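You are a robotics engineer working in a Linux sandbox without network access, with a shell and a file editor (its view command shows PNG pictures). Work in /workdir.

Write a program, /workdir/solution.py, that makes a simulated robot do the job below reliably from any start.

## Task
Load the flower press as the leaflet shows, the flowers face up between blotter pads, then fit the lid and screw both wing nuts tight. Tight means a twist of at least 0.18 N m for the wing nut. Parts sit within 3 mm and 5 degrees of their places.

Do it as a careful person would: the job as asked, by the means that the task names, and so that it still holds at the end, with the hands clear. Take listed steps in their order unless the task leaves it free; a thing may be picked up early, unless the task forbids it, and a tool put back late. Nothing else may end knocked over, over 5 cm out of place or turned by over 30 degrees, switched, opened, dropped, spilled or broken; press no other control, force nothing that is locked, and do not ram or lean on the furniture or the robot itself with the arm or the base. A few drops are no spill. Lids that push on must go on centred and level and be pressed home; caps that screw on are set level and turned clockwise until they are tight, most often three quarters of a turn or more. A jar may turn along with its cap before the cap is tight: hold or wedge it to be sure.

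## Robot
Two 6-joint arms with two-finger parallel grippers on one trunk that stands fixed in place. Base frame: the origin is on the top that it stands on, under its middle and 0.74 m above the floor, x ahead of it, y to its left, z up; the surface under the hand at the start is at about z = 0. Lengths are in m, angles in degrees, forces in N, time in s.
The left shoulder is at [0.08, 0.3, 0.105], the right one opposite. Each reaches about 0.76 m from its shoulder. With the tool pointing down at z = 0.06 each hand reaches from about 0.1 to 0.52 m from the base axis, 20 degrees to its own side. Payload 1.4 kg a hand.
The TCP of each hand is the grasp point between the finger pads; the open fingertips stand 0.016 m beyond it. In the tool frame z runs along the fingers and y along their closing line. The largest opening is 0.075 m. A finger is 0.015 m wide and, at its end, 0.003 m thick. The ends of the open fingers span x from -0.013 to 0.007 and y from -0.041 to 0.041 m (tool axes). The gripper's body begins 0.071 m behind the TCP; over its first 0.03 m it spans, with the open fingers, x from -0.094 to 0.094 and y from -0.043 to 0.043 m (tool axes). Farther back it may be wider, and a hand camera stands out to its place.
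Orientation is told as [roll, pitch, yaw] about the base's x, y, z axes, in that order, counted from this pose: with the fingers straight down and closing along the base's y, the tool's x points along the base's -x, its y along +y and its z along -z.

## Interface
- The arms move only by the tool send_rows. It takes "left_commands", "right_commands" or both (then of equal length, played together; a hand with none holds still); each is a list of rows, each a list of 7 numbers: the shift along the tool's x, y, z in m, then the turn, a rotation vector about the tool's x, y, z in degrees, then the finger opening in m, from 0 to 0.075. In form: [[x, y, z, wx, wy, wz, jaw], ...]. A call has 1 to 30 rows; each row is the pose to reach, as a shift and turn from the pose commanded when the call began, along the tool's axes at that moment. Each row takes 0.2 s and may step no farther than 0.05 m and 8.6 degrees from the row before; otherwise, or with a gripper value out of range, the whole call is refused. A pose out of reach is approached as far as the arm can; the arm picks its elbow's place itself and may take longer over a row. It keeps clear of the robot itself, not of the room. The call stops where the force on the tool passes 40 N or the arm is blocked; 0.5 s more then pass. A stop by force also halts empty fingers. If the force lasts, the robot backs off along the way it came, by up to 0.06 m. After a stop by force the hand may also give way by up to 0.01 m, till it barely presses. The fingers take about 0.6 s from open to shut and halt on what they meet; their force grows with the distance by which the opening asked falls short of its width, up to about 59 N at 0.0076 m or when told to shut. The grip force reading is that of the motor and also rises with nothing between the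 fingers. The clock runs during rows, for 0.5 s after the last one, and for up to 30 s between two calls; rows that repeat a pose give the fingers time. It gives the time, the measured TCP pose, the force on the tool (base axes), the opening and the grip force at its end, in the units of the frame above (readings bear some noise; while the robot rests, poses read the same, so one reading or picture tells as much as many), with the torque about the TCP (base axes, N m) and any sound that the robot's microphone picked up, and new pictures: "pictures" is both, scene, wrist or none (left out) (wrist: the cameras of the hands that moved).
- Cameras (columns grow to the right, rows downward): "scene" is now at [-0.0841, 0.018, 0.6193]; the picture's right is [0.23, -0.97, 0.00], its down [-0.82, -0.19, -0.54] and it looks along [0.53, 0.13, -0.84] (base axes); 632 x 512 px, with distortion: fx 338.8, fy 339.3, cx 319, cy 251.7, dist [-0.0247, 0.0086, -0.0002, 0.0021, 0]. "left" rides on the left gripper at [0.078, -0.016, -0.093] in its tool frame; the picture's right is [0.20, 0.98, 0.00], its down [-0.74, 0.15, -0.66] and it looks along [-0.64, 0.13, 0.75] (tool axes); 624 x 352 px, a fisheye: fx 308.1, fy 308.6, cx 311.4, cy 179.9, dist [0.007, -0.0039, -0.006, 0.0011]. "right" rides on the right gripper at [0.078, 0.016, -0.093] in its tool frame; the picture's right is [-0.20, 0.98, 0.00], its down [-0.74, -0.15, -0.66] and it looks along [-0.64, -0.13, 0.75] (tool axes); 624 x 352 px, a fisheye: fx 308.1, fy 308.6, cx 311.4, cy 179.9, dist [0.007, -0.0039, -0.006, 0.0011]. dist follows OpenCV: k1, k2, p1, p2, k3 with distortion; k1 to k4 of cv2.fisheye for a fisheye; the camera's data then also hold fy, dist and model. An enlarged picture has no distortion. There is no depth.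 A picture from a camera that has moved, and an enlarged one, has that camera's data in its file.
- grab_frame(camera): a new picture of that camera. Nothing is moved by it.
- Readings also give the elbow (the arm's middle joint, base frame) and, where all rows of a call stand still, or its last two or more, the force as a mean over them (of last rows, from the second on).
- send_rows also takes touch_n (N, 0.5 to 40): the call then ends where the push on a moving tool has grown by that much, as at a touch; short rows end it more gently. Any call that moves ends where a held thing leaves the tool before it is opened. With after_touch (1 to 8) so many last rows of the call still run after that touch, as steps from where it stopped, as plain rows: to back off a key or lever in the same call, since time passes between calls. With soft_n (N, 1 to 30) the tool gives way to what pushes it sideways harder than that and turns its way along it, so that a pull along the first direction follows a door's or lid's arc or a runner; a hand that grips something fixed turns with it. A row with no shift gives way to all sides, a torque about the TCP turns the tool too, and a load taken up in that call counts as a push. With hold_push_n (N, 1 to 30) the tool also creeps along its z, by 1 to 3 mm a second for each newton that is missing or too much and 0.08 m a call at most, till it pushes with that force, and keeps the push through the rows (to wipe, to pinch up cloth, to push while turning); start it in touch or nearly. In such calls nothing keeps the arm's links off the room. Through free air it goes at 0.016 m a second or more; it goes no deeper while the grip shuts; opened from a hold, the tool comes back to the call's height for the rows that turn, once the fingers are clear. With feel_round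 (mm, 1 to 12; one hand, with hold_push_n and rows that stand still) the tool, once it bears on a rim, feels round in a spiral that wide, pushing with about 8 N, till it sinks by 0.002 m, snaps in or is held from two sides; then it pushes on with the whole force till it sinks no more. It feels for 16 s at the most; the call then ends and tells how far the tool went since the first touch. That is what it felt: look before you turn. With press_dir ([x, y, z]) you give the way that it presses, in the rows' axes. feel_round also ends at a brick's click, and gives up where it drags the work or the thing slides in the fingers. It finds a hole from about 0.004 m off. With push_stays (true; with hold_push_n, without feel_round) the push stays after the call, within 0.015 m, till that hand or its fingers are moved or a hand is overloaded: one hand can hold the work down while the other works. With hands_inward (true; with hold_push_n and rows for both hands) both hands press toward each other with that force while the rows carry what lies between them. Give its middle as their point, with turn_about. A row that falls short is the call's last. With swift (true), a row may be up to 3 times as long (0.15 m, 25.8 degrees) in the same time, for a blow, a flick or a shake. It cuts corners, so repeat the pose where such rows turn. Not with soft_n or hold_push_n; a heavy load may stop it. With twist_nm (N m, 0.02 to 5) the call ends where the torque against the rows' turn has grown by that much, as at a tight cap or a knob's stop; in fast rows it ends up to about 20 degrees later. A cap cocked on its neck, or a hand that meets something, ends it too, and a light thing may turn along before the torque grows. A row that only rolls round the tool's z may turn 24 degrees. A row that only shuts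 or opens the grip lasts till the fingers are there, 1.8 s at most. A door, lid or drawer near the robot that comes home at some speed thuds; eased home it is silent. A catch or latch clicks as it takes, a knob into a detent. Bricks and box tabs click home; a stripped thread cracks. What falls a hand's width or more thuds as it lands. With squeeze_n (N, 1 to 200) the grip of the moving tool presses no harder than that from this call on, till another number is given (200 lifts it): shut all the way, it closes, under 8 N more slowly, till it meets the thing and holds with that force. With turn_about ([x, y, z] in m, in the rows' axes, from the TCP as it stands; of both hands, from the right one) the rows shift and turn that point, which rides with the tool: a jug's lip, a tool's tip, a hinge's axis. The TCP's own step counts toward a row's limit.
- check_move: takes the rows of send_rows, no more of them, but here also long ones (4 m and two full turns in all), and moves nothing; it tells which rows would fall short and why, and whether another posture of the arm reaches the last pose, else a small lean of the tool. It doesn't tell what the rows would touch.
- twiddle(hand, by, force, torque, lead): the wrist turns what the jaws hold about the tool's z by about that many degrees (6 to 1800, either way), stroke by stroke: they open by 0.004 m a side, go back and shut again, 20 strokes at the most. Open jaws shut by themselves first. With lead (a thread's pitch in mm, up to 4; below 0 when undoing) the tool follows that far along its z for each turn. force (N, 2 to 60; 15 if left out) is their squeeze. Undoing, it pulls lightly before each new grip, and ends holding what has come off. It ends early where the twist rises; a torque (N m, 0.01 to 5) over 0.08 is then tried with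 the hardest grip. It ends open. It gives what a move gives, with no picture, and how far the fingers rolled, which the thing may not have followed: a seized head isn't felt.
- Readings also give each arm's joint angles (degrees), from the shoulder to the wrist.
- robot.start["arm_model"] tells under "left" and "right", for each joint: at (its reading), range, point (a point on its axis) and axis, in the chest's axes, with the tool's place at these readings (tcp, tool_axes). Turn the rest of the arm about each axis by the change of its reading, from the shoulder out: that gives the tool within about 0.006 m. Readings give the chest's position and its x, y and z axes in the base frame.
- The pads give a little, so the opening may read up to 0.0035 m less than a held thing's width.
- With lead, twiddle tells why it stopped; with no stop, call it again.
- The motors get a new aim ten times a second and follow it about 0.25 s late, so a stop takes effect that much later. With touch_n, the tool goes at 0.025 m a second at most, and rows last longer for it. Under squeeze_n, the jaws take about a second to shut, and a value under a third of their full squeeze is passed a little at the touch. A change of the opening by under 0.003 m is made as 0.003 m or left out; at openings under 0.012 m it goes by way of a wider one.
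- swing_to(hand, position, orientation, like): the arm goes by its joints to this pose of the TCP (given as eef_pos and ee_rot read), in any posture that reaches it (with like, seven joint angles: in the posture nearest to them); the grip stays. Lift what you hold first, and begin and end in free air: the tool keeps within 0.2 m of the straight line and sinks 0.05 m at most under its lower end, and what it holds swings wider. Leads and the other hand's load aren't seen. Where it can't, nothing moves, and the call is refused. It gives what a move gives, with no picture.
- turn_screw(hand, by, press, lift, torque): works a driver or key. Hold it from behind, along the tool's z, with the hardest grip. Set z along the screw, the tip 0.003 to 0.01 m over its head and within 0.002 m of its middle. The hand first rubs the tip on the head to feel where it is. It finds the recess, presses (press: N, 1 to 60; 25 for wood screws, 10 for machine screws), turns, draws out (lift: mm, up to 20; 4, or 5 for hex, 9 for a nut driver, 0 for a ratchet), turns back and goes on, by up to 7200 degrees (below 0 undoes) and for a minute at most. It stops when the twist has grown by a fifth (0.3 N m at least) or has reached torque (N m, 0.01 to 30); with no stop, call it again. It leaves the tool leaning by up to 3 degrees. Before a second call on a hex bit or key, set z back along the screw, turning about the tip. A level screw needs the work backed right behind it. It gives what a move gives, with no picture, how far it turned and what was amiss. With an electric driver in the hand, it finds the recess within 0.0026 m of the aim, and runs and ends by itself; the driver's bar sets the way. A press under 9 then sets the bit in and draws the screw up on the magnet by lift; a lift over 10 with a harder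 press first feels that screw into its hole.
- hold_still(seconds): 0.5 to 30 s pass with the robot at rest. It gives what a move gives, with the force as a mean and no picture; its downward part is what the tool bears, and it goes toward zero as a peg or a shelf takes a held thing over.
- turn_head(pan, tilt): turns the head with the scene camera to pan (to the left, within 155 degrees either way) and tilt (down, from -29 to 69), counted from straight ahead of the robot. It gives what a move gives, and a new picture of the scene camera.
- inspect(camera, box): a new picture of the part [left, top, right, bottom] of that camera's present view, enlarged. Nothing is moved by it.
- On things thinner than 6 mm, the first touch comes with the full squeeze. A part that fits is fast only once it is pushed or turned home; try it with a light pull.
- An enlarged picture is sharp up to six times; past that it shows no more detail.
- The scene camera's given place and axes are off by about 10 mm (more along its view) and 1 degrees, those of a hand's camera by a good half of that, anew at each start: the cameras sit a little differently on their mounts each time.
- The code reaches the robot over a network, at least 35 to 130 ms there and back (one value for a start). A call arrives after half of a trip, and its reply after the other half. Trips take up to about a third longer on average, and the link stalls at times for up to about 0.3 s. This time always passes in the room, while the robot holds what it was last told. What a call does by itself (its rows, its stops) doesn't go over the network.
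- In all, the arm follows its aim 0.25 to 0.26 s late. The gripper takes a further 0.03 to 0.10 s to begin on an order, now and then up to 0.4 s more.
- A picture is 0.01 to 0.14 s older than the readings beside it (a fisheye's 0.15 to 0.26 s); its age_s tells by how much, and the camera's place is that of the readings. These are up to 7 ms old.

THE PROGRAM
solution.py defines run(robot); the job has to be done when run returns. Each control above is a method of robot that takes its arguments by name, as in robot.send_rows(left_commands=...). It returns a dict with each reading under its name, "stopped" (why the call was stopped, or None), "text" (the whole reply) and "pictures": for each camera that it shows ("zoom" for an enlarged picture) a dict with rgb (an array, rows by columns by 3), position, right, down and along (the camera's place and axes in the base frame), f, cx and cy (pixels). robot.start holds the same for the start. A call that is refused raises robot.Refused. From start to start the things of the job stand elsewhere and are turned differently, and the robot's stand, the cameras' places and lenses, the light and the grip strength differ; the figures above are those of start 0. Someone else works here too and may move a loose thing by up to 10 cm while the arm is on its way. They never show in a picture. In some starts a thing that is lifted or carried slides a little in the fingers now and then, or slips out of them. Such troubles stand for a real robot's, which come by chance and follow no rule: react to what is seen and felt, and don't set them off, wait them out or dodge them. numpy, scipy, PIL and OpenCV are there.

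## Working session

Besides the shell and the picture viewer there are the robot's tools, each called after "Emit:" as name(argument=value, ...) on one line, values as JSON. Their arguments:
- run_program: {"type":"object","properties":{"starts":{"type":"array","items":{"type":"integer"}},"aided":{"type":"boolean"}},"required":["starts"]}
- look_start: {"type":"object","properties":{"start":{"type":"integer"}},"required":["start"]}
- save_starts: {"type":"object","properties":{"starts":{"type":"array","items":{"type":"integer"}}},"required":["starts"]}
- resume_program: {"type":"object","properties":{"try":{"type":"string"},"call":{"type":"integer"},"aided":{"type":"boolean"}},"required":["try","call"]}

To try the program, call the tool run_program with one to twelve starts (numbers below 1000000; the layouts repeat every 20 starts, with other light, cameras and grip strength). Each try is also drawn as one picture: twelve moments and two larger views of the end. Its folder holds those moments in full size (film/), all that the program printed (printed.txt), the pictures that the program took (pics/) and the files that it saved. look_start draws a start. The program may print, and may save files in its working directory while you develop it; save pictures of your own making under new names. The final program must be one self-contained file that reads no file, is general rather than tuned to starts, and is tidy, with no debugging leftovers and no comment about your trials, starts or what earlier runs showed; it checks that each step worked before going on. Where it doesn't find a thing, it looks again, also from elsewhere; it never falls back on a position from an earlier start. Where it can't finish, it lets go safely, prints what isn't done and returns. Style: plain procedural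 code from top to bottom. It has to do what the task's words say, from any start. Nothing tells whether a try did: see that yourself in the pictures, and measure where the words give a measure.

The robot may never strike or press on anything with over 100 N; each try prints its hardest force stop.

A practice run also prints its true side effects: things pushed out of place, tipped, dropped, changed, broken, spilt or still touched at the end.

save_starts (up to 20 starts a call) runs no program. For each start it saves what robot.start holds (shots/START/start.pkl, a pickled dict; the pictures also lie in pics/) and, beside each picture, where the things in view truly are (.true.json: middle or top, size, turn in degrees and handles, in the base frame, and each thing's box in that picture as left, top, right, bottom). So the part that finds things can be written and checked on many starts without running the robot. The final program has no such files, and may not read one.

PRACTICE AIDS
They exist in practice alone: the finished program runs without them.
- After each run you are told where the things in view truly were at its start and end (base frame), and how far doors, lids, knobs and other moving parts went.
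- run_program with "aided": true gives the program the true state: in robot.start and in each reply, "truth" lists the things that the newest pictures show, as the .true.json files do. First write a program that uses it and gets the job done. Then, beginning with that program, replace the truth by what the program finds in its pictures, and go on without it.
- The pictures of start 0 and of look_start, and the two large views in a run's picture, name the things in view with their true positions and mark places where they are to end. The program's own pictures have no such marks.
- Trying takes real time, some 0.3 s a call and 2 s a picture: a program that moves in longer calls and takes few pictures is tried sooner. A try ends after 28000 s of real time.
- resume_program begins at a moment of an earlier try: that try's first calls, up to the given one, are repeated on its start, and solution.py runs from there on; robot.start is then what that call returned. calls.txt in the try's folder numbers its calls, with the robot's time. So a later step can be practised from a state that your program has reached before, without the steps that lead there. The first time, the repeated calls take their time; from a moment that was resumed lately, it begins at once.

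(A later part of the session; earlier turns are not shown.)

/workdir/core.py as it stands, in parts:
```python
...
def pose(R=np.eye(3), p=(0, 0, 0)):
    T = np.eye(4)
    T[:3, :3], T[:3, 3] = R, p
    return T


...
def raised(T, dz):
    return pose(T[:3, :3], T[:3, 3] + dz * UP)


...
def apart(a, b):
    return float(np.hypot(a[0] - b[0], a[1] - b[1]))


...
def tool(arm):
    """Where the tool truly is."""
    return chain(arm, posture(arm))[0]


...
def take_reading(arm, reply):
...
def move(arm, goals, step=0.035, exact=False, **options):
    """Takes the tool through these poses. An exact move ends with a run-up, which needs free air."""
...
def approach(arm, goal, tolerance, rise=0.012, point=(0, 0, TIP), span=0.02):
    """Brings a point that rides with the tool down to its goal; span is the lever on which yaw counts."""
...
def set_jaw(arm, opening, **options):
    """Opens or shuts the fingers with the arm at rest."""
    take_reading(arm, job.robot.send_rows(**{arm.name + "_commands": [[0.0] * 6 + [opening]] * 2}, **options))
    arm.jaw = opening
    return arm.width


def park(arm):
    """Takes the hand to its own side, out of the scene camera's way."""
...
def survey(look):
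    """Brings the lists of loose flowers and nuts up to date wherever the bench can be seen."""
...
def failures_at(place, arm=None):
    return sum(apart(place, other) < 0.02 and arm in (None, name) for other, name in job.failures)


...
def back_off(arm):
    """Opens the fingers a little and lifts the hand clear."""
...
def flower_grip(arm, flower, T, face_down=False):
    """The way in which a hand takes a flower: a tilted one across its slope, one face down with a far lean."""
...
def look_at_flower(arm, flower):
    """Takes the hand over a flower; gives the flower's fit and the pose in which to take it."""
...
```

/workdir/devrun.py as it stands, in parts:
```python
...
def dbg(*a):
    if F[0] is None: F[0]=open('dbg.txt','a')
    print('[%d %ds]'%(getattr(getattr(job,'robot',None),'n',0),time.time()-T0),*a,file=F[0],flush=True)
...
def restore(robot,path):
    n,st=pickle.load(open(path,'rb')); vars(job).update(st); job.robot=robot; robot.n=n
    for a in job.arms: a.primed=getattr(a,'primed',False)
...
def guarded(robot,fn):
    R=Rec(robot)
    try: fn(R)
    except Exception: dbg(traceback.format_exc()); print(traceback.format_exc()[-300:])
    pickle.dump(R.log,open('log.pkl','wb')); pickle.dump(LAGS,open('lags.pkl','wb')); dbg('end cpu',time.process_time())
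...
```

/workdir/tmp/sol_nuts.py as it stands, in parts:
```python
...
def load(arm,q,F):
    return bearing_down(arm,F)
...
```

```bash
cd /workdir && cat src/80_nuts.py src/90_run.py; cat tmp/sol_full.py
```

```text
# ---------------------------------------------------------------- wing nuts

PITCH, BOLT_END_R, CHAMFER, CLEARANCE = 0.001, 0.002, 0.0018, 0.00045
NUT_LEAN = 12 * DEG
NUT_TILTS = np.array([0, 90, 121]) * DEG
NUT_LOOSE = (0.006, 0.006, 0.003, 5 * DEG, 5 * DEG, 15 * DEG)
STANDING = (0.006, 0.006, 0.0003, 1 * DEG, 1 * DEG, 15 * DEG)
NUT_HELD = (0.002, 0.002, 0.001, 4 * DEG, 4 * DEG, 4 * DEG)
THREADED = (0.004, 0.004, 0.0005, 1 * DEG, 1 * DEG, 15 * DEG)
STIFFNESS = 80.0
BEARERS = np.array([False, True, True, False, False, False])
# The reading at which a nut counts as tight: the twist asked for, the wrist's friction and a margin.
TIGHT = 0.18 + 0.12 + 0.12


def nut_view(arm, place):
    return hand_view(arm, box_corners(0.03, 0.03, -0.015, 0.022) + place)


def see_nut(view, T, spread, **options):
    fit = fit_nut(view, T, spread, **options)
    keep("nut", view, T0=T, T=fit.T)
    dbg("nut %.2f %.2f" % (fit.cover, fit.snug), mm(gap(fit.T, T)), mm(fit.T[:3, 3]), "yaw %.0f" % (heading(fit.T) / DEG))
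    if fit.cover < 0.8 or fit.snug < 0.6:
        raise Mishap("the nut is not where it was")
    return fit.T


def see_loose_nut(arm, place):
    """Fits a nut that stands, or lies on its side, near a place."""
    view, floors = nut_view(arm, place), (BOARD_TOP, 0.0)
    near = spots(view, "brass", place, (0.025, 0.025), place[2] + 0.007, 0.009, 0.2)
    T = see_nut(view, pose(p=np.r_[near[0].p[:2], place[2]] if near else place), NUT_LOOSE, floors=floors, tilts=NUT_TILTS)
    z = min(floors, key=lambda z: abs(z - T[2, 3]))
    if T[2, 2] > np.cos(5 * DEG) and abs(z - T[2, 3]) < 0.004:
        T = see_nut(view, level(*T[:2, 3], z, heading(T)), STANDING)
    return T


def is_lying(T):
    return T[2, 2] < 0.7


def nut_grip(arm, nut, T):
    """The way in which a hand takes a nut: best by its hub; a lying one by its wing tips, with a far lean."""
    if is_lying(T):
        place, back = apply(T, 0.0145 * UP), np.arctan2(-T[1, 2], -T[0, 2])
        tip_z = apply(T, np.vstack(nut_parts()))[:, 2].min() + 0.0008
        ways = [(back, SCOOP_LEAN, 0), (back + np.pi, -0.85 * SCOOP_LEAN, 0.5)]
    else:
        place, tip_z = T[:3, 3], T[2, 3] + 0.0015
        ways = [(heading(T) + quarter * 90 * DEG, lean, 2 * (quarter % 2) + 3 * abs(lean - NUT_LEAN))
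                for quarter in range(4) for lean in np.arange(0, 25, 4) * DEG]
    points, options = obstacles(nut), []
    for yaw, lean, cost in ways:
        grip = hand_over(place, tip_z, yaw, lean)
        cost += 0.1 * abs(wrap(yaw - azimuth(arm, place))) + 2 * (arm is job.right) + 0.6 * failures_at(place, arm.name)
        options.append(Bag(T=grip, arm=arm, cost=cost + crowding(arm, grip, NUT_JAW, points)))
    return first_in_reach(arm, options, 4 * DEG)


def take_nut(nut):
    """Picks up a nut; gives the hand that holds it and its pose in that hand."""
    T, arm = level(*nut.p[:2], BOARD_TOP, azimuth(job.left, nut.p)), None
    for looks in range(5):
        grip = min(filter(None, (nut_grip(hand, nut, T) for hand in job.arms)), key=lambda grip: grip.cost, default=None)
        if grip is None:
            raise Mishap("the nut lies out of reach")
        if grip.arm is arm and (looks == 4 or np.linalg.norm(gap(grip.T, tool(arm))[3:]) < 12 * DEG):
            break
        arm = grip.arm
        park(job.right if arm is job.left else job.left)
        travel(arm, above(arm, grip.T, 0.03), None if apart(tool(arm)[:3, 3], nut.p) > 0.05 else 0.08,
               exact=True, jaw=NUT_JAW)
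        T = see_loose_nut(arm, np.r_[T[:2, 3], BOARD_TOP])
    dbg("grip", arm.name, "cost %.1f lean %.0f" % (grip.cost, tilt(grip.T) / DEG))
    approach(arm, grip.T, 0.0008, 0.014)
    grip_nut(arm)
    job.things = [thing for thing in job.things if thing is not nut]
    return arm, nut_in_hand(arm, T)


def grip_nut(arm):
    width = set_jaw(arm, 0.0, squeeze_n=200)
    dbg("width", width)
    if min(abs(width - 2 * HUB_R + 0.001), abs(width - 0.0322)) > 0.0025:
        raise Mishap("the nut was not gripped")


def nut_in_hand(arm, T):
    """The pose in the hand of a nut that the fingers have centred."""
    hold = inverse(tool(arm)) @ T
    hold[1, 3] = 0
    return hold


def turned(T, place, angle):
    """The pose turned about the upright through a place."""
    R = spin(angle * UP)
    return pose(R @ T[:3, :3], place + R @ (T[:3, 3] - place))


def arc(T, place, angle, drift=np.zeros(3), step=7 * DEG):
    """Poses that turn the tool about the upright through a place, which drifts meanwhile."""
    count = int(abs(angle) / step) + 1
    return [nudged(turned(T, place, share * angle), np.r_[share * drift, 0, 0, 0])
            for share in np.arange(1, count + 1) / count]


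def bolt_tip(side):
    return apply(job.press, (side * BOLT_X, 0, BOLT_TOP - RESTING_TOP["base"]))


def see_bolt(view, tip):
    """Where the tip of a bolt truly is, by its steel against the lid; None if it does not show."""
    away = unit((tip - view.T[:3, 3]) * [1, 1, 0])
    end = oval((0, 0, 0), BOLT_END_R, BOLT_END_R, 30, RED_ENDS, True)
    edges = [straight(-0.007 * UP, -0.002 * UP, side * np.cross(away, UP), RED_ENDS, 0.0005, -BOLT_R) for side in (-1, 1)]
    fit = fit_shape(view, pose(p=tip), np.vstack(edges + [end[unit(end[:, :3]) @ away > 0.6]]),
                    (0.003, 0.003, 1e-5, 1e-3, 1e-3, 1e-3), WIDE_SEARCH)
    dbg("bolt %.2f" % fit.share, fit.count, mm(fit.T[:3, 3] - tip))
    return fit.T[:3, 3] if fit.share > 0.6 and fit.count > 17 else None


def sinking(offset):
    """How far a nut that is off the middle of a bolt sinks before it rests on the chamfer."""
    return CHAMFER * np.clip(1 - (offset - CLEARANCE) / (BOLT_R - BOLT_END_R), 0, 1)


def set_nut_on(side, hold):
    """Lowers the held nut on to a bolt till it finds the thread; gives its pose in the hand.

    The depth at which a try ends tells how far off it was, and so where to aim next.
    """
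    arm, tip = job.left, bolt_tip(side)

    def over(place, turn):
        T = pose(p=place + 0.0012 * UP) @ inverse(hold)
        return turned(T, place, azimuth(arm, tip) + turn - facing(T))

    turn = next((turn for turn in np.arange(90, 0, -10) * DEG
                 if reach(arm, raised(over(tip, turn), 0.014), 4 * DEG) is not None), 0)
    travel(arm, above(arm, over(tip, turn), 0.013), step=0.025, exact=True)
    shifts = ground_grid((0, 0), 0.0025, 0.0025, 0, 0.0001)
    belief, low = np.exp(-0.5 * (shifts ** 2).sum(-1) / 0.0006 ** 2), None
    for _ in range(12):
        view = nut_view(arm, (tool(arm) @ hold)[:3, 3])
        hold, seen = inverse(tool(arm)) @ see_nut(view, tool(arm) @ hold, NUT_HELD), see_bolt(view, tip)
        if seen is None and low is None:
            raise Mishap("the bolt is not where it was")
        if seen is None:
            # The bolt has come up with the nut, which had caught the thread after all.
            move(arm, [low], 0.003)
            return hold
        tip = seen
        aim = tip + shifts.reshape(-1, 3)[cv2.GaussianBlur(belief, (0, 0), 3).argmax()]
        approach(arm, over(aim, turn), 0.0004, 0.009, hold[:3, 3], 0.005)
        move(arm, [raised(tool(arm), -0.007)], 0.002)
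        low = tool(arm)
        dbg("sunk", mm((low @ hold)[:3, 3] - tip), "aim", mm(aim - tip), arm.reply["left_contact_force"])
        fit = fit_nut(nut_view(arm, tip), low @ hold, NUT_HELD)
        hold = inverse(low) @ fit.T if fit.cover > 0.8 else hold
        off = (low @ hold)[:3, 3] - tip
        dbg("   seen %.2f" % fit.cover, mm(off))
        if off[2] < -CHAMFER - 0.0004 and arm.width > 0.008:
            return hold
        offset = np.linalg.norm((shifts - off)[..., :2], axis=-1)
        belief *= 0.05 + np.exp(-0.5 * ((off[2] + sinking(offset)) / 0.0006) ** 2)
        belief *= 0.1 + ramp(offset, 0.0002, 0.0007)
        move(arm, [raised(low, 0.008), above(arm, over(tip, turn), 0.013)], 0.004, exact=True)
    raise Mishap("the nut would not go on to its bolt")


def start_nut(side):
    """Fetches a nut and starts it on a bolt, or first stands it where the left hand can take its hub."""
    nut = find_thing("nut")
    try:
        arm, hold = take_nut(nut)
        if is_lying(tool(arm) @ hold):
            tip_over(arm, -1.3 * SCOOP_LEAN * np.sign(lean_of(tool(arm))), 0.016)
        elif arm is job.right or arm.width > 0.02:
            twist, way = heading(tool(arm) @ hold) - facing(tool(arm)), azimuth(job.left, free_place())
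            put_aside(arm, lambda yaw: abs(wrap(yaw + twist - way, np.pi)))
        else:
            hold = set_nut_on(side, hold)
            T = tool(arm) @ hold
            job.nuts_on[side] = Bag(T=T, home=T[:3, 3], z=T[2, 3], seated=False, missed=0)
            return hold
    except Mishap as mishap:
        dbg("MISHAP", mishap)
        job.failures += [(nut.p, arm.name) for arm in job.arms if not arm.parked]
        job.things = [thing for thing in job.things if thing is not nut]
        for arm in job.arms:
            if not arm.parked:
                put_aside(arm)
    return None


def bearing_down(arm, force):
    """By how much shoulder and elbow must be commanded on for the hand to press down with a force."""
    T, places, axes = chain(arm, posture(arm))
    torque = -force * BEARERS * jacobian(T[:3, 3], places, axes)[2]
    return torque / STIFFNESS + lag_along(arm, np.sign(torque))


def turn_nut(nut, hold):
    """Turns the held nut clockwise as far as the arm can and lets it go; notes if it has met the lid.

    Near the lid the hand bears down, so that the press does not turn along.
    """
    arm, close = job.left, nut.z < job.top + 0.0012
    T, place = tool(arm), (tool(arm) @ hold)[:3, 3]
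    angle = wrap(facing(T) - azimuth(arm, place)) + 90 * DEG
    while angle > 0 and reach(arm, turned(T, place, -angle), 3 * DEG) is None:
        angle -= 3 * DEG
    drift = np.r_[(nut.home - place)[:2], -0.0005 - PITCH * angle / (2 * np.pi)]
    path = [posture_for(arm, goal) for goal in arc(T, place, -angle, drift, (5 if close else 7) * DEG)]
    commands, motor, _ = commands_for(arm, path)
    if close:
        down = arm.motor + bearing_down(arm, 7)
        commands = [np.where(BEARERS, down + q - posture(arm), command) for q, command in zip(path, commands)]
        play(arm, [down] * 2)
    if not send(arm, commands + [commands[-1]] * 2 + [motor + lag_along(arm, 0)], twist_nm=0.09):
        arm.command, nut.seated = read_pose(arm.reply, arm.name), True
    dbg("turned", not nut.seated, "%.0f" % (angle / DEG), "z %.1f" % (nut.z * 1000), arm.width, arm.reply["left_contact_force"], arm.reply["left_wrist_torque"], mm(apply(tool(arm), (0, 0, TIP))))
    let_go_nut(nut, T, hold)


def let_go_nut(nut, start, hold):
    """Opens the fingers, and notes how far the nut has been turned since the hand stood at start."""
    arm = job.left
    angle = (facing(start) - facing(tool(arm)) + 0.5) % (2 * np.pi) - 0.5
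    nut.z -= PITCH * angle / (2 * np.pi)
    nut.T = level(*(tool(arm) @ hold)[:2, 3], nut.z, heading(tool(arm) @ hold))
    set_jaw(arm, WING_JAW)
    get_in_step(arm)
    return angle


def wind_up(nut, hold):
    """Bears down and winds the wrist up against the held nut in small steps, till the nut is tight."""
    arm = job.left
    T, place, q0 = tool(arm), (tool(arm) @ hold)[:3, 3], posture(arm)
    down, lead, nut.seated = arm.motor + bearing_down(arm, 8), 3.5 * DEG, False
    play(arm, [down] * 3)
    for _ in range(20):
        q = reach(arm, turned(T, place, wrap(facing(tool(arm)) - facing(T)) - lead), 1.5 * DEG)
        if q is None:
            break
        play(arm, [down + q - q0] * 4)
        dbg("   push %.1f" % (lead / DEG), "yaw %.1f" % (facing(tool(arm)) / DEG), arm.width, arm.reply["left_contact_force"], arm.reply["left_wrist_torque"], mm(apply(tool(arm), (0, 0, TIP))))
        twist, lead = arm.reply["left_wrist_torque"][2], min(lead + 0.5 * DEG, 5.5 * DEG)
        nut.seated = twist > 0.6 * TIGHT
        if twist > TIGHT:
            nut.tight = True
            break
    play(arm, [arm.motor + lag_along(arm, 0)] * 2)
    let_go_nut(nut, T, hold)


def grip_on_bolt(nut):
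    """Turns the open hand back round a nut and grips its hub or its wing tips; gives the nut's pose in the hand."""
    arm, tips = job.left, pose(p=(0, 0, TIP))
    for looks in range(5):
        place, tip_z = nut.T[:3, 3], max(nut.z, job.top) + 0.003
        way = azimuth(arm, place)
        turn = wrap(heading(nut.T) - way - 55 * DEG, 90 * DEG) + 55 * DEG
        if reach(arm, hand_over(place, tip_z, way + turn, NUT_LEAN), 3.5 * DEG) is None:
            turn -= 90 * DEG
        grip = hand_over(place, tip_z, way + turn, NUT_LEAN)
        miss = np.abs(gap(grip @ tips, tool(arm) @ tips))
        dbg("   miss", mm(miss))
        if looks and np.all(miss < np.array([0.002, 0.002, 0.0013, 0.05, 0.05, 0.15]) * (0.8 + 0.2 * looks)):
            break
        back = wrap(facing(tool(arm)) - way) - turn
        move(arm, arc(raised(grip, 0.003), place, back)[::-1] + [grip], exact=True, jaw=WING_JAW)
        nut.T = see_nut(nut_view(arm, place), level(*place[:2], nut.z, heading(nut.T)), THREADED, floors=[nut.z])
    grip_nut(arm)
    return nut_in_hand(arm, nut.T)


def go_to_nut(side):
    """Brings the open hand down round a nut that sits on its bolt."""
    arm, nut, tip = job.left, job.nuts_on[side], bolt_tip(side)
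    travel(arm, hand_over(tip, nut.z + 0.022, azimuth(arm, tip), NUT_LEAN), exact=True, jaw=WING_JAW)
    try:
        nut.T = see_nut(nut_view(arm, tip), level(*tip[:2], nut.z, 0), THREADED, floors=[nut.z])
    except Mishap:
        nut.missed += 1
        if nut.missed > 1:
            del job.nuts_on[side]
        raise
    nut.home, nut.missed = nut.T[:3, 3], 0
    move(arm, [hand_over(nut.home, nut.z + 0.007, azimuth(arm, tip), NUT_LEAN)], 0.008)


def leave_nut(place):
    """Lifts the open hand off a nut, facing outward, as it reaches highest so."""
    arm = job.left
    T = raised(tool(arm), 0.005)
    way = arc(T, place, wrap(azimuth(arm, place) - facing(T)))
    move(arm, way + way_up(arm, way[-1], job.travel_z))


def screw_down(side, tight):
    """Works the nut of one bolt down till it is tight, or else to just above the lid."""
    for _ in attempts(10, "a wing nut could not be screwed down"):
        try:
            look_at_press()
            if side in job.nuts_on:
                go_to_nut(side)
            else:
                job.wanted["nut"] = 2 - len(job.nuts_on)
                hold = start_nut(side)
                if hold is None:
                    continue
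                turn_nut(job.nuts_on[side], hold)
            nut = job.nuts_on[side]
            nut.tight = False
            while not nut.tight and nut.z > job.top + (-0.003 if tight else 0.0015):
                (wind_up if nut.seated else turn_nut)(nut, grip_on_bolt(nut))
            leave_nut(nut.T[:3, 3])
            if tight and not nut.tight:
                raise Trouble("a wing nut turns on without getting tight")
            return
        except Mishap as mishap:
            dbg("MISHAP", mishap)
            if job.left.jaw == 0:
                set_jaw(job.left, WING_JAW)
            back_off(job.left)


def add_nuts():
    """Screws both nuts down; neither is tightened before the other keeps the lid from tipping."""
    job.travel_z = 0.14
    for side, tight in ((1, False), (-1, True), (1, True), (-1, True)):
        screw_down(side, tight)


# ---------------------------------------------------------------- the job

def take_stock():
    """Notes where the kit lies, once the arms are calibrated."""
    job.stack, job.top, job.top_kind = 0.0, RESTING_TOP["base"], "base"
    job.layer, job.things, job.nuts_on, job.failures = [], [], {}, []
    job.wanted = {**{colour: 3 for colour in LAYERS}, "nut": 2}
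    base, lid = (next(mark.T for mark in job.marks if mark.kind == kind) for kind in ("base", "lid"))
    set_press(base)
    job.slabs = {"lid": [lid], "pad": [fit.T for fit in find_slabs(scene_view, "pad", 4, [base, lid])]}
    places = np.array([T[:2, 3] for T in [base, lid, *job.slabs["pad"]]])
    job.back = places[:, 0].max() + 0.047, places[:, 1].min() - 0.25
    survey(scene_view)
    map_board()


def get_ready(robot):
    set_up(robot)
    first_survey()
    calibrate()
    take_stock()


def check_press():
    """Makes sure that the lid lies level on the full stack, with a nut down on each end."""
    view = look_at_press()
    for side, nut in job.nuts_on.items():
        fit = fit_nut(view, level(*bolt_tip(side)[:2], nut.z, 0), THREADED, floors=[nut.z])
        dbg("end nut %.2f %.2f" % (fit.cover, fit.snug), mm(fit.T[:3, 3] - bolt_tip(side)))
        hide(view, apply(fit.T, np.vstack(nut_parts())))
    fit = fit_slab(view, "lid", raised(job.press, job.stack), ON_TOP, holes=False)
    dbg("end lid %.2f" % fit.share, mm(gap(fit.T, raised(job.press, job.stack))))
    if fit.share < 0.6 or tilt(fit.T) > 4 * DEG:
        raise Trouble("the lid does not lie level")


def withdraw():
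    """Lets go of everything and takes both hands clear."""
    for arm in getattr(job, "arms", ()):
        try:
            if not arm.parked:
                back_off(arm)
                park(arm)
        except (Mishap, job.robot.Refused):
            print("The %s hand could not be taken all the way aside." % arm.name)


def run(robot):
    steps = [("finding the kit", get_ready, robot)]
    for colour in LAYERS:
        steps += [("the pad under the %s flowers" % colour, add_slab, "pad"),
                  ("the %s flowers" % colour, add_flowers, colour)]
    steps += [("the top pad", add_slab, "pad"), ("the lid", add_slab, "lid"), ("the wing nuts", add_nuts),
              ("the last check", check_press)]
    for index, (_, step, *arguments) in enumerate(steps):
        try:
            step(*arguments)
        except (Trouble, Mishap, robot.Refused) as trouble:
            print("Stopped: %s. Not done: %s." % (trouble, ", ".join(name for name, *_ in steps[index:])))
            break
    else:
        print("The press is loaded and both wing nuts are tight.")
    withdraw()
import sys; sys.path.insert(0,'/workdir')
from devrun import *
def main(R):
    set_up(R); first_survey(); calibrate()
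    dbg('misfit',job.misfit.round(1)); checkpoint('cal')
    take_stock(); dbg('things',[(t.kind,tuple(t.p[:2].round(3).tolist()),round(t.score,2)) for t in job.things],[T[:2,3].round(3) for T in job.slabs['pad']])
    for n,colour in enumerate(LAYERS):
        add_slab('pad'); checkpoint('pad%d'%n)
        add_flowers(colour); checkpoint('layer%d'%n)
    add_slab('pad'); checkpoint('pad3')
    add_slab('lid'); checkpoint('lid')
def run(robot): guarded(robot,main)
```

```bash
cd /workdir && nproc && free -g | head -2 && ls runs/024_start0 && cut -c1-170 runs/024_start0/dbg.txt | sed -n 1,200p | awk -F'[][ ]' '$2>=44 && $2<=100' | grep -v glide | head -70; cat tmp/sol_flip.py
```

```text
2
               total        used        free      shared  buff/cache   available
Mem:               3           0           3           0           0           3
calls.txt
ck_cal.pkl
dbg.txt
film
film.png
lags.pkl
log.pkl
pics
printed.txt
solution.py
views
[44 121s] CHECKPOINT cal
[45 122s]      T [([0.218, -0.026, 0.013], 138.0, 0), ([0.493, -0.238, 0.008], -89.0, 17), ([0.149, 0.006, 0.011], -134.0, 28)]
[46 123s] flower yellow [0.15  0.008 0.013] 1.00 left [0.0, 0.8] 11
[48 129s] see yellow 0.98 1.00 False True [ 1.29 -0.21  0.33] [151.29   7.79   8.83] tilt 26
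[50 132s] see yellow 0.98 0.98 False True [ 0.31 -0.5   0.84] [151.61   7.29   9.67] tilt 27
[52 138s] width 0.0296 2.2
[52 138s] pass to [0.1773 0.019  0.008 ] lean -0
[52 139s] low way 0
[53 142s] !! call 53 send_rows stopped in row 3 (left hand): the held thing left the tool; the commanded pose is now the measured one []
[53 142s] MISHAP stopped in row 3 (left hand): the held thing left the tool; the commanded pose is now the measured one
[57 145s]      T [([0.218, -0.026, 0.013], 138.0, 0), ([0.493, -0.238, 0.008], -89.0, 17), ([0.143, 0.006, 0.009], -122.0, 21)]
[58 146s] flower yellow [ 0.22  -0.024  0.013] 1.00 left [0.0, 0.8] 12
[60 149s] see yellow 0.98 0.94 False True [-0.99 -1.52  0.26] [219.01 -25.52   8.76] tilt 1
[62 154s] see yellow 0.98 0.98 False True [0.05 1.76 0.09] [219.2  -24.14   8.11] tilt 1
[64 158s] width 0.0315 11.8
[64 160s] tip over at [ 0.2523 -0.031   0.0682] yaw 180 cost 0.5
[67 175s] release [ 0.25 -0.98 -1.09 -0.   -0.11 -0.27] 0.0239 [0.9, 2.3, 0.0]
[73 187s]      T [([0.254, -0.028, 0.013], 139.0, 180), ([0.493, -0.238, 0.008], -89.0, 17), ([0.133, 0.01, 0.007], -127.0, 12)]
[74 188s] flower yellow [ 0.256 -0.026  0.013] 0.97 left [0.0, 0.9] 12
[76 193s] see yellow 0.93 0.70 True True [  4.54  -4.45 -10.42] [260.54 -30.45  -1.92] tilt 16
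[78 196s] see yellow 0.93 0.59 True True [-0.47  3.51  0.72] [260.08 -26.95  -1.2 ] tilt 10
[80 199s] see yellow 0.97 0.85 True True [ 3.76 -5.21 -6.25] [263.83 -32.16  -7.45] tilt 21
[83 211s] width 0.0258 7.3
[83 211s] MISHAP the flower was not gripped
[89 227s]      T [([0.377, -0.24, 0.009], 158.0, 20), ([0.335, -0.025, 0.013], -74.0, 0), ([0.478, -0.151, 0.013], -167.0, 0)]
[90 228s] flower purple [ 0.336 -0.024  0.013] 1.00 left [0.2, 1.1] 12
[92 232s] see purple 0.98 0.98 False True [ 0.69 -0.73  0.28] [336.69 -24.73   8.78] tilt 2
[94 238s] see purple 0.96 0.94 False True [-0.83 -0.27  0.36] [335.43 -25.32   8.39] tilt 2
[96 245s] width 0.0 18.7
[96 245s] MISHAP the flower was not gripped
[99 248s]      T [([0.377, -0.24, 0.009], 158.0, 20), ([0.355, -0.02, 0.013], -59.0, 0), ([0.478, -0.151, 0.013], -167.0, 0)]
[100 251s] flower purple [ 0.48  -0.15   0.013] 0.99 right [None, 0.9] 11
import sys; sys.path.insert(0,'/workdir')
from devrun import *
def tr(name):
    scene_view(box_corners(.25,.35,0,.02)+(.33,.06,0))
    dbg('     T',[(t['centre'],t['yaw'],t['tilt']) for t in job.robot.truth or [] if name in t['name']])
_sf=core.see_flower; FORCE=[True]
def sf(*a,**k):
    fit=_sf(*a,**k); fit.face_down=True; return fit
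_sj=core.set_jaw
def sj(arm,opening,**k):
    if opening>0 and tilt(tool(arm))>45*DEG: keep('side',scene_view(box_corners(.15,.15,-.05,.1)+tool(arm)[:3,3]))
    return _sj(arm,opening,**k)
core.set_jaw=sj
def main(R):
    get_ready(R); checkpoint('cal'); core.see_flower=sf
    for k in range(7):
        colour=LAYERS[k//3]
        try:
            tr(colour); f=find_thing(colour); fetch_flower(f,None)
        except (Trouble,Mishap) as e: dbg('FAIL',e); [back_off(a) for a in job.arms]
    tr(colour)
    _sn=core.set_nut_on
    def stop(side,hold):
        dbg('NUT IN HAND'); put_aside(job.left); raise Trouble('stood')
    core.set_nut_on=stop
    for k in range(3):
        try:
            nut=find_thing('nut'); tr('nut')
            arm,hold=take_nut(nut)
            if not is_lying(tool(arm)@hold):
                dbg('TOPPLE'); T=hand_over(free_place(),0.022,azimuth(arm,free_place()),10*DEG,); T=pose(hand_axes(facing(T),0,50*DEG*(-1)**k),T[:3,3]+(0,0,.02))
                travel(arm,T); set_jaw(arm,0.05); back_off(arm); park(arm)
            else: tip_over(arm,-52*DEG*np.sign(lean_of(tool(arm))),.016)
            for j in range(4):
                for a in job.arms: park(a)
                tr('nut'); survey(scene_view)
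                job.things=[t for t in job.things if t.kind!='nut' or apart(t.p,free_place())<9]
                far=max((t for t in job.things if t.kind=='nut'),key=lambda t:-t.p[1]); _ft=core.find_thing; core.find_thing=lambda kind:far
                try: start_nut(1)
                finally: core.find_thing=_ft
        except (Trouble,Mishap) as e: dbg('END',e); [back_off(a) for a in job.arms]
def run(robot): guarded(robot,main)
```

```bash
cd /workdir && for r in 016_start0 016_start4 016_start6 024_start0 024_start6 024_start11; do echo $r; grep -E "\] width" runs/$r/dbg.txt | awk '{printf "%s:%s/%s ", substr($1,2),$4,$5}'; echo; done; grep -h "release" runs/024_start*/dbg.txt | cut -c1-100; cat runs/024_start0/printed.txt | tail -20
```

```text
016_start0
52:0.0555/20.4 73:0.03/4.4 90:0.0315/2.4 102:0.0308/4.2 117:0.0315/2.5 131:0.0315/3.5 142:0.0555/21.8 165:0.0312/3.8 179:0.0319/3.5 191:0.0312/4.4 208:0.0315/3.8 220:0.0327/3.0 231:0.0555/22.0 252:0.0312/3.8 264:0.0331/2.8 282:0.0296/6.6 294:0.0327/2.7 308:0.0312/2.6 320:0.0327/2.4 335:0.0555/21.9 367:0.0578/23.4 
016_start4
49:0.0551/23.7 70:0.031/7.8 85:0.031/6.1 97:0.0317/3.1 113:0.0299/4.9 129:0.031/4.3 141:0.0317/3.1 151:0.0317/2.6 175:0.0317/3.0 189:0.0317/3.1 203:0.0551/23.5 224:0.031/4.6 246:0.0306/8.5 257:0.031/3.4 276:0.0317/2.9 288:0.0317/2.0 299:0.0551/23.3 320:0.031/3.6 336:0.0328/2.4 351:0.0313/2.5 363:0.0317/4.9 373:0.031/3.7 385:0.0306/3.7 399:0.0313/2.0 417:0.0551/23.4 437:0.0576/25.4 
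016_start6
46:0.0553/23.4 70:0.0325/2.5 85:0.0315/4.0 99:0.0333/1.6 111:0.0308/6.2 127:0.0325/2.4 140:0.0311/3.9 154:0.0553/23.3 179:0.0318/4.9 196:0.0318/2.8 217:0.0304/4.5 232:0.0318/3.6 246:0.0553/21.6 274:0.0329/2.7 292:0.0322/3.5 304:0.0311/4.6 319:0.0318/2.8 331:0.0318/3.7 346:0.0553/21.3 380:0.0553/23.4 405:0.0574/25.8 
024_start0
52:0.0296/2.2 64:0.0315/11.8 83:0.0258/7.3 96:0.0/18.7 109:0.0315/2.6 125:0.0308/6.8 142:0.03/5.1 159:0.0137/ 171:0.0137/ 183:0.0137/ 193:0.0137/ 204:0.0137/ 216:0.0/ 
024_start6
47:0.0294/18.9 63:0.0308/4.2 78:0.0301/5.6 98:0.0294/5.5 121:0.0297/5.0 138:0.0136/ 150:0.0136/ 162:0.0136/ 173:0.0136/ 184:0.0136/ 195:0.0136/ 
024_start11
51:0.033/13.2 68:0.0/5.0 79:0.0321/4.7 94:0.0304/4.2 109:0.0321/3.6 122:0.0316/3.0 139:0.0314/2.8 153:0.0137/ 163:0.0137/ 175:0.0137/ 
[67 175s] release [ 0.25 -0.98 -1.09 -0.   -0.11 -0.27] 0.0239 [0.9, 2.3, 0.0]
[112 291s] release [ 1.57 -0.72 -0.64  1.1  -2.36 -0.35] 0.0315 [1.0, -1.6, 2.3]
[129 708s] release [-0.77 -0.36 -1.97 -0.89  0.14 -0.24] 0.0304 [-1.5, 0.1, 1.4]
[146 898s] release [ 0.4   2.75 -1.02  0.53 -0.18  0.21] 0.03 [-5.3, 3.1, 1.8]
[54 157s] release [ 0.23 -1.01 -3.62  1.09 -0.01 -0.31] 0.0302 [0.2, 2.4, 0.5]
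[82 252s] release [ 0.77 -1.53 -1.75  0.54 -0.23  0.03] 0.0318 [0.4, -1.0, 0.7]
[98 304s] release [ 0.06 -3.   -2.06 -0.71 -0.04 -0.12] 0.0302 [0.2, 4.1, 0.5]
[125 366s] release [ 0.51 -0.75 -3.1   0.44  0.25  0.03] 0.0318 [-0.5, -1.2, 0.4]
[51 175s] release [ 3.04  0.   -1.05  0.39  0.81 -0.26] 0.0283 [-3.7, 2.1, -0.2]
[66 266s] release [ 5.    0.08 -1.36  0.27  0.52 -0.39] 0.0308 [-1.1, -0.6, -0.3]
[81 365s] release [ 4.49  1.48  0.03  0.12  0.27 -0.48] 0.0297 [-2.0, 1.2, 0.0]
[101 447s] release [-0.02 -4.59 -0.08 -0.37 -0.23 -0.33] 0.0294 [-0.6, 2.4, 0.2]
[124 501s] release [ 0.46 -2.26 -1.16 -0.38 -0.   -0.23] 0.0297 [-0.6, -0.1, -1.1]
```

```bash
cd /workdir && cat show.py; python3 show.py 024_start0 60 84 | cut -c1-220; sed -n 60,86p runs/024_start0/calls.txt | cut -c1-150
```

```text
import sys; from devrun import *
log=pickle.load(open(sys.argv[1]+'/log.pkl','rb')); a,b=int(sys.argv[2]),int(sys.argv[3]); arm=sys.argv[4] if len(sys.argv)>4 else 'left'
for n,name,kw,r in log:
    if a<=n<=b and arm+'_eef_pos' in r and name not in('inspect','grab_frame'):
        rows=kw.get(arm+'_commands')
        print(n,name[:5],len(rows) if rows else '','t%.1f'%r['time'],(np.array(r[arm+'_eef_pos'])*1000).round(1),r[arm+'_ee_rot'],'F',r[arm+'_contact_force'],'M',r[arm+'_wrist_torque'],'w',r[arm+'_width'],'q',np.array(r[arm+'_joint angles'])[JOINTS],r['stopped'] or '')
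60 161.9 s inspect
61 166.2 s send_rows
62 166.4 s inspect
63 171.4 s send_rows
64 173.9 s send_rows
65 181.0 s send_rows
66 184.8 s send_rows
67 186.8 s send_rows
68 187.0 s inspect
69 188.3 s send_rows
70 192.2 s send_rows
71 198.9 s send_rows
72 201.0 s send_rows
73 201.2 s inspect
74 201.3 s inspect
75 208.0 s send_rows
76 208.1 s inspect
77 212.6 s send_rows
78 212.7 s inspect
79 216.8 s send_rows
80 216.9 s inspect
81 221.0 s send_rows
82 224.6 s send_rows
83 227.8 s send_rows
84 234.5 s send_rows
85 235.7 s send_rows
86 239.2 s send_rowsTraceback (most recent call last):
  File "/workdir/show.py", line 2, in <module>
    log=pickle.load(open(sys.argv[1]+'/log.pkl','rb')); a,b=int(sys.argv[2]),int(sys.argv[3]); arm=sys.argv[4] if len(sys.argv)>4 else 'left'
                    ~~~~^^^^^^^^^^^^^^^^^^^^^^^^^^^^^
FileNotFoundError: [Errno 2] No such file or directory: '024_start0/log.pkl'
```

```bash
cd /workdir && python3 show.py runs/024_start0 60 84 | cut -c1-200; echo;  python3 show.py runs/024_start0 92 97 | cut -c1-200; echo; python3 show.py runs/024_start6 44 50 | cut -c1-200; grep -E "^\[(63|81|82|83|95|96) " runs/024_start0/dbg.txt | cut -c1-200
```

```text
61 send_ 16 t166.2 [220.5 -16.2  54. ] [-0.8, -38.8, -56.7] F [-0.3, 0.6, -1.3] M [-0.04, -0.01, -0.02] w 0.054 q [ 64.2  -2.8 129.9  14.3  93.9   5.9] 
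63 send_ 20 t171.4 [217.6 -15.8  27.5] [-1.1, -39.4, -56.1] F [-0.2, -1.2, -0.1] M [0.02, 0.02, 0.0] w 0.054 q [ 64.7  -0.5 134.7   6.7  94.4   6.7] 
64 send_ 2 t173.9 [217.5 -15.9  27.6] [-1.1, -39.4, -56.1] F [1.4, -1.1, 0.6] M [0.02, 0.03, 0.0] w 0.0315 q [ 64.7  -0.5 134.7   6.7  94.4   6.7] 
65 send_ 25 t181.0 [256.3 -21.8 130.6] [-1.2, -0.3, -178.1] F [-1.4, 3.6, -2.5] M [-0.01, 0.04, 0.02] w 0.0243 q [  64.9   20.1   79.6   81.5   90.2 -113.3] 
66 send_ 15 t184.8 [255.6 -28.4  93.9] [1.2, 66.1, -177.8] F [-0.7, -1.3, -0.1] M [0.02, 0.0, 0.02] w 0.0243 q [ 85.6  22.8 118.6  30.7 155.8 -98.2] 
67 send_ 7 t186.8 [255.3 -27.6  75.5] [1.5, 66.1, -177.4] F [0.9, 2.3, 0.0] M [-0.04, -0.02, 0.02] w 0.0239 q [ 85.6  25.4 119.9  26.9 155.9 -97.8] 
69 send_ 2 t188.3 [255.5 -28.   76.6] [1.7, 66.3, -177.2] F [0.3, 0.5, 0.1] M [-0.01, -0.01, 0.04] w 0.0543 q [ 85.6  25.4 119.8  26.9 156.1 -97.8] 
70 send_ 16 t192.2 [257.9 -22.3 130.6] [-1.3, 0.2, -178.4] F [0.2, 2.4, -1.4] M [-0.01, -0.04, 0.01] w 0.0543 q [  64.9   20.3   79.3   81.5   90.7 -113.5] 
71 send_ 30 t198.9 [162.2 437.9 128.3] [1.1, 3.2, 11.8] F [-1.8, -3.3, -2.7] M [-0.06, 0.04, -0.09] w 0.0543 q [-43.2 -12.5 115.5  79.   92.6 -31.5] 
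72 send_ 7 t201.0 [152.4 498.3 128.9] [1.7, 2.4, 36.8] F [1.3, 0.2, -0.6] M [0.04, 0.07, 0.0] w 0.0543 q [-58.8  -1.6 105.7  77.5  92.5 -22. ] 
75 send_ 28 t208.0 [258.6 -20.8  60.5] [-0.2, 0.9, -57.4] F [-0.7, 1.3, -0.8] M [-0.02, 0.01, -0.02] w 0.0543 q [58.1 35.6 72.6 72.7 89.8  0.7] 
77 send_ 18 t212.6 [261.5 -27.2  58.2] [0.8, 1.0, 2.5] F [-0.8, 0.4, -0.3] M [0.0, 0.03, 0.02] w 0.0543 q [52.8 32.6 77.9 70.7 89.6 55.3] 
79 send_ 16 t216.8 [262.6 -20.6  57.9] [-0.1, 1.5, -46.9] F [-0.8, 0.3, -0.5] M [0.01, 0.03, 0.0] w 0.0543 q [56.5 36.5 71.8 73.1 89.7  9.5] 
81 send_ 16 t221.0 [264.5 -28.   40.3] [0.9, 1.3, 2.7] F [0.8, 2.5, -1.2] M [-0.02, 0.05, -0.01] w 0.0543 q [52.4 34.  79.9 67.5 89.5 55.1] 
82 send_ 14 t224.6 [263.2 -28.8  25.9] [1.3, 0.6, 3.3] F [1.7, -1.0, 0.3] M [-0.01, 0.03, -0.03] w 0.0543 q [53.  34.5 82.3 64.6 90.2 56.3] 
83 send_ 2 t227.8 [263.  -28.7  26.1] [1.4, 0.6, 3.3] F [1.5, -0.1, 0.5] M [-0.08, -0.07, -0.01] w 0.0258 q [53.  34.5 82.3 64.7 90.3 56.3] 
84 send_ 30 t234.5 [202.2   9.   46.9] [0.1, 1.1, -63.4] F [1.2, 0.8, 3.2] M [0.06, 0.12, -0.06] w 0.0258 q [63.9 24.  93.5 63.6 90.1  0.6] 

93 send_ 30 t256.8 [333.1 -22.5  57.9] [0.6, -39.5, 16.3] F [0.5, -0.4, 0.9] M [0.01, 0.06, -0.01] w 0.0536 q [ 59.3  27.1  88.9  53.2 128.2  72. ] 
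95 send_ 18 t261.7 [331.6 -24.2  29.3] [0.4, -40.6, 16.9] F [-0.4, -1.4, 0.0] M [0.03, 0.01, -0.01] w 0.0536 q [ 60.   28.9  93.1  47.5 129.5  73.2] 
96 send_ 2 t266.0 [331.8 -24.   29.4] [0.4, -40.6, 16.9] F [0.1, -1.4, -1.0] M [0.04, 0.04, 0.02] w 0.0 q [ 60.   28.9  93.1  47.5 129.5  73.2] 
97 send_ 2 t267.2 [331.8 -24.   29.4] [0.4, -40.6, 16.9] F [0.3, -0.5, -0.2] M [0.04, 0.01, 0.03] w 0.016 q [ 60.   28.9  93.1  47.5 129.5  73.2] 

44 send_  t133.5 [146.9 498.9 130.3] [2.0, 3.5, 34.4] F [0.6, -0.4, 0.1] M [0.02, 0.03, 0.06] w 0.0749 q [-59.1  -1.6 105.7  78.2  93.3 -24.7] 
46 send_  t138.7 [146.9 499.  130.4] [2.0, 3.5, 34.4] F [-0.3, 0.6, -0.4] M [0.06, 0.02, 0.02] w 0.0749 q [-59.1  -1.6 105.7  78.2  93.3 -24.7] 
47 send_  t141.7 [146.9 499.  130.4] [2.0, 3.5, 34.4] F [-0.9, -0.2, -0.1] M [0.03, 0.03, 0.05] w 0.0749 q [-59.1  -1.6 105.7  78.2  93.2 -24.7] 
48 send_  t149.6 [146.9 499.  130.5] [2.0, 3.4, 34.4] F [-0.1, 0.4, -0.1] M [0.04, 0.02, 0.04] w 0.0749 q [-59.1  -1.6 105.6  78.2  93.2 -24.7] 
49 send_  t150.6 [147.  499.  130.5] [2.0, 3.4, 34.4] F [0.4, 0.0, -0.8] M [0.01, 0.03, 0.02] w 0.0749 q [-59.1  -1.6 105.6  78.2  93.2 -24.7] 
50 send_  t154.2 [147.  499.  130.5] [2.0, 3.4, 34.4] F [0.3, 0.1, 0.4] M [0.03, 0.01, 0.06] w 0.0749 q [-59.1  -1.6 105.6  78.2  93.2 -24.7] 
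[63 157s]    glide [0.62 2.36 5.06 7.94 0.68 0.96] [-0.34  0.31 -1.77  0.12 -0.03  0.18]
[82 206s]    glide [0.61 0.42 2.27 2.89 0.86 1.11] [-0.2  -0.71  0.27  0.03 -0.15 -0.09]
[83 211s] width 0.0258 7.3
[83 211s] MISHAP the flower was not gripped
[95 241s]    glide [0.72 1.69 4.54 6.21 1.1  1.06] [-0.19 -0.41 -0.86 -0.19 -0.05 -0.16]
[96 245s] width 0.0 18.7
[96 245s] MISHAP the flower was not gripped
```

```bash
cd /workdir && cat > tmp/pinches.py <<'EOF'
import sys,pickle,glob
for run in sys.argv[1:]:
    log=pickle.load(open('runs/'+run+'/log.pkl','rb')); print(run)
    for i,(n,name,kw,r) in enumerate(log):
        if kw.get('squeeze_n') is not None and kw['squeeze_n']<10:
            a='left' if 'left_commands' in kw else 'right'
            nx=[(x[3][a+'_width'],x[3][a+'_grasp_force']) for x in log[i+1:i+5] if x[1]=='send_rows'][:3]
            print(' ',n,a[0],'dt %.1f'%(r['time']-log[i-1][3]['time']),'pitch',round(r[a+'_ee_rot'][1]),'from',log[i-1][3][a+'_width'],log[i-1][3][a+'_grasp_force'],'->',r[a+'_width'],r[a+'_grasp_force'],nx)
EOF
python3 tmp/pinches.py 024_start0 024_start6 024_start11 016_start4
```

```text
024_start0
  52 l dt 2.4 pitch 0 from 0.054 0.0 -> 0.0296 2.2 [(0.0, 25.8), (0.016, 0.0), (0.016, 0.0)]
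  64 l dt 2.5 pitch -39 from 0.054 0.1 -> 0.0315 11.8 [(0.0243, 7.6), (0.0243, 7.2), (0.0239, 6.8)]
  83 l dt 3.2 pitch 1 from 0.0543 0.0 -> 0.0258 7.3 [(0.0258, 7.5), (0.0258, 6.5), (0.0258, 6.5)]
  96 l dt 4.3 pitch -41 from 0.0536 0.0 -> 0.0 18.7 [(0.016, 0.0), (0.016, 0.1)]
  109 r dt 2.3 pitch -40 from 0.054 0.1 -> 0.0315 2.6 [(0.0315, 2.8), (0.0315, 3.1), (0.0315, 2.0)]
  125 l dt 2.2 pitch -40 from 0.054 0.1 -> 0.0308 6.8 [(0.0304, 5.1), (0.0304, 4.7), (0.0304, 4.8)]
  142 r dt 2.4 pitch -42 from 0.0536 0.1 -> 0.03 5.1 [(0.03, 5.2), (0.03, 5.1), (0.03, 4.8)]
024_start6
  47 r dt 3.0 pitch -40 from 0.0539 0.0 -> 0.0294 18.9 [(0.0283, 6.4), (0.0283, 6.2), (0.0283, 6.3)]
  63 r dt 2.4 pitch -41 from 0.0542 0.1 -> 0.0308 4.2 [(0.0308, 4.4), (0.0308, 4.4), (0.0308, 3.8)]
  78 r dt 2.2 pitch -41 from 0.0536 0.1 -> 0.0301 5.6 [(0.0297, 4.4), (0.0297, 4.2), (0.0297, 3.8)]
  98 l dt 2.9 pitch -39 from 0.0539 0.0 -> 0.0294 5.5 [(0.0294, 5.3), (0.0294, 5.3), (0.0294, 5.4)]
  121 l dt 2.4 pitch -39 from 0.0542 0.2 -> 0.0297 5.0 [(0.0297, 4.7), (0.0297, 4.4), (0.0297, 4.3)]
024_start11
  51 l dt 2.1 pitch -40 from 0.054 0.1 -> 0.033 13.2 [(0.0302, 4.7), (0.0302, 5.1), (0.0302, 5.1)]
  68 l dt 4.2 pitch -39 from 0.0543 0.1 -> 0.0 5.0 [(0.016, 0.2), (0.016, 0.1)]
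  79 r dt 2.3 pitch -37 from 0.054 0.0 -> 0.0321 4.7 [(0.0319, 3.8), (0.0318, 4.3), (0.0318, 3.9)]
  94 l dt 2.4 pitch -38 from 0.054 0.0 -> 0.0304 4.2 [(0.0302, 5.5), (0.0302, 5.0), (0.0302, 4.6)]
  109 l dt 2.3 pitch 1 from 0.0543 0.1 -> 0.0321 3.6 [(0.0321, 3.5), (0.0321, 3.1), (0.0501, 0.0)]
  122 l dt 2.2 pitch -39 from 0.054 0.0 -> 0.0316 3.0 [(0.0318, 3.2), (0.0318, 3.1), (0.0318, 3.1)]
  139 l dt 2.2 pitch 2 from 0.0538 0.1 -> 0.0314 2.8 [(0.0315, 3.8), (0.0316, 3.7), (0.0496, 0.0)]
016_start4
  70 l dt 2.3 pitch -5 from 0.0551 0.1 -> 0.031 7.8 [(0.0302, 4.8), (0.0302, 4.7), (0.0504, 0.1)]
  85 r dt 2.1 pitch 2 from 0.054 0.0 -> 0.031 6.1 [(0.0115, 0.0), (0.0274, 0.1), (0.0274, 0.0)]
  97 l dt 2.2 pitch -6 from 0.054 0.1 -> 0.0317 3.1 [(0.0007, 0.0), (0.0169, 0.1), (0.0169, 0.1)]
  113 r dt 3.0 pitch 4 from 0.0544 0.1 -> 0.0299 4.9 [(0.0299, 4.8), (0.0299, 5.1), (0.05, 0.1)]
  129 l dt 2.2 pitch -6 from 0.0529 0.1 -> 0.031 4.3 [(0.031, 3.7), (0.031, 3.0), (0.031, 3.3)]
  141 l dt 2.0 pitch -5 from 0.0529 0.0 -> 0.0317 3.1 [(0.0148, 0.1), (0.031, 0.0), (0.031, 0.0)]
  151 l dt 2.2 pitch -1 from 0.054 0.0 -> 0.0317 2.6 [(0.0317, 2.6), (0.0317, 2.3), (0.0317, 2.1)]
  175 r dt 2.2 pitch -5 from 0.054 0.1 -> 0.0317 3.0 [(0.0317, 2.8), (0.0317, 2.5), (0.0317, 2.3)]
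  189 l dt 2.0 pitch -5 from 0.0526 0.0 -> 0.0317 3.1 [(0.0313, 3.0), (0.0313, 2.6), (0.0313, 2.4)]
  224 l dt 2.2 pitch -5 from 0.0551 0.0 -> 0.031 4.6 [(0.031, 3.1), (0.031, 3.9), (0.031, 3.0)]
  246 r dt 2.2 pitch -2 from 0.0536 0.1 -> 0.0306 8.5 [(0.0299, 4.2), (0.0299, 4.4), (0.0497, 0.1)]
  257 l dt 2.2 pitch -5 from 0.0529 0.0 -> 0.031 3.4 [(0.031, 3.1), (0.031, 3.0), (0.031, 2.7)]
  276 r dt 2.2 pitch 3 from 0.0536 0.1 -> 0.0317 2.9 [(0.0317, 3.1), (0.0317, 3.1), (0.0497, 0.1)]
  288 l dt 2.2 pitch -5 from 0.0529 0.1 -> 0.0317 2.0 [(0.0317, 2.7), (0.0317, 3.3), (0.0497, 0.1)]
  320 l dt 2.4 pitch -5 from 0.0551 0.1 -> 0.031 3.6 [(0.0313, 3.4), (0.0313, 3.5), (0.0313, 3.7)]
  336 l dt 2.2 pitch 0 from 0.054 0.0 -> 0.0328 2.4 [(0.0328, 2.0), (0.0328, 2.0), (0.0328, 2.0)]
  351 r dt 2.2 pitch -2 from 0.0536 0.1 -> 0.0313 2.5 [(0.0313, 2.0), (0.0313, 2.8), (0.05, 0.0)]
  363 l dt 2.0 pitch -6 from 0.0526 0.1 -> 0.0317 4.9 [(0.0, 0.0), (0.0158, 0.0), (0.0158, 0.0)]
  373 l dt 2.2 pitch -5 from 0.0529 0.1 -> 0.031 3.7 [(0.0306, 3.0), (0.0306, 2.8), (0.0306, 3.6)]
  385 l dt 2.2 pitch 2 from 0.0526 0.0 -> 0.0306 3.7 [(0.0306, 2.9), (0.0306, 3.6), (0.0306, 3.5)]
  399 l dt 2.2 pitch 1 from 0.0526 0.0 -> 0.0313 2.0 [(0.0274, 6.5), (0.0274, 7.0), (0.0274, 6.9)]
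```

```bash
cd /workdir && cat > solution.py <<'EOF'
import sys; sys.path.insert(0,'/workdir')
from devrun import *
def sj(arm,o,**k):
    t=job.robot.last['time']; set_jaw(arm,o,**k); r=arm.reply
    dbg('   jaw',o,k,'dt %.1f'%(r['time']-t),arm.width,r[arm.name+'_grasp_force'])
def one(arm,o,**k):
    t=job.robot.last['time']; r=job.robot.send_rows(**{arm.name+'_commands':[[0.]*6+[o]]},**k); take_reading(arm,r); arm.jaw=o
    dbg('   one',o,k,'dt %.1f'%(r['time']-t),arm.width,r[arm.name+'_grasp_force'])
def main(R):
    restore(R,'/workdir/runs/024_start0/ck_cal.pkl')
    a=job.left
    for o,s in ((0.054,200),(0.0315,200),(0.054,200),(0.0315,3),(0.054,3),(0.0,3),(0.054,3)): one(a,o,squeeze_n=s)
    for k,(colour,final) in enumerate((('yellow',None),('purple',0.028),('pink',0.026),('purple',0.0295),('yellow',0.0315))):
        try:
            survey(scene_view)
            f=min((t for t in job.things if t.kind==colour and not failures_at(t.p)),key=lambda t:apart(t.p,(0.25,0.1)))
            g=[flower_grip(arm,f,pose(p=f.p-FLOWER_MIDDLE)) for arm in job.arms]
            arm=min(filter(None,g),key=lambda g:g.cost).arm
            park(job.right if arm is job.left else job.left)
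            fit,grip=look_at_flower(arm,f); approach(arm,grip,0.0014,0.014)
            dbg('FLOWER',colour,f.p,final,[(t['name'],t['centre']) for t in R.truth or [] if apart(t['centre'],f.p)<0.015])
            job.failures.append((f.p,'x'))
            if final is None:
                for rep in range(4):
                    one(arm,0.0315,squeeze_n=3); one(arm,0.0315); sj(arm,0.054)
                for rep in range(2):
                    for o in (0.041,0.0378,0.0346,0.0314): one(arm,o,squeeze_n=3)
                    sj(arm,0.054)
            else:
                for o in final+0.0032*np.arange(4,-1,-1): one(arm,float(round(o,4)),squeeze_n=20)
                move(arm,[raised(tool(arm),0.02)],0.008); dbg('   lifted',arm.width,arm.reply[arm.name+'_grasp_force'])
                move(arm,[raised(tool(arm),-0.019)],0.008)
                sj(arm,0.054)
            back_off(arm); park(arm)
        except (Mishap,Trouble) as e: dbg('FAIL',e); [back_off(x) for x in job.arms]
def run(robot): guarded(robot,main)
EOF
```

```text
(no output)
```

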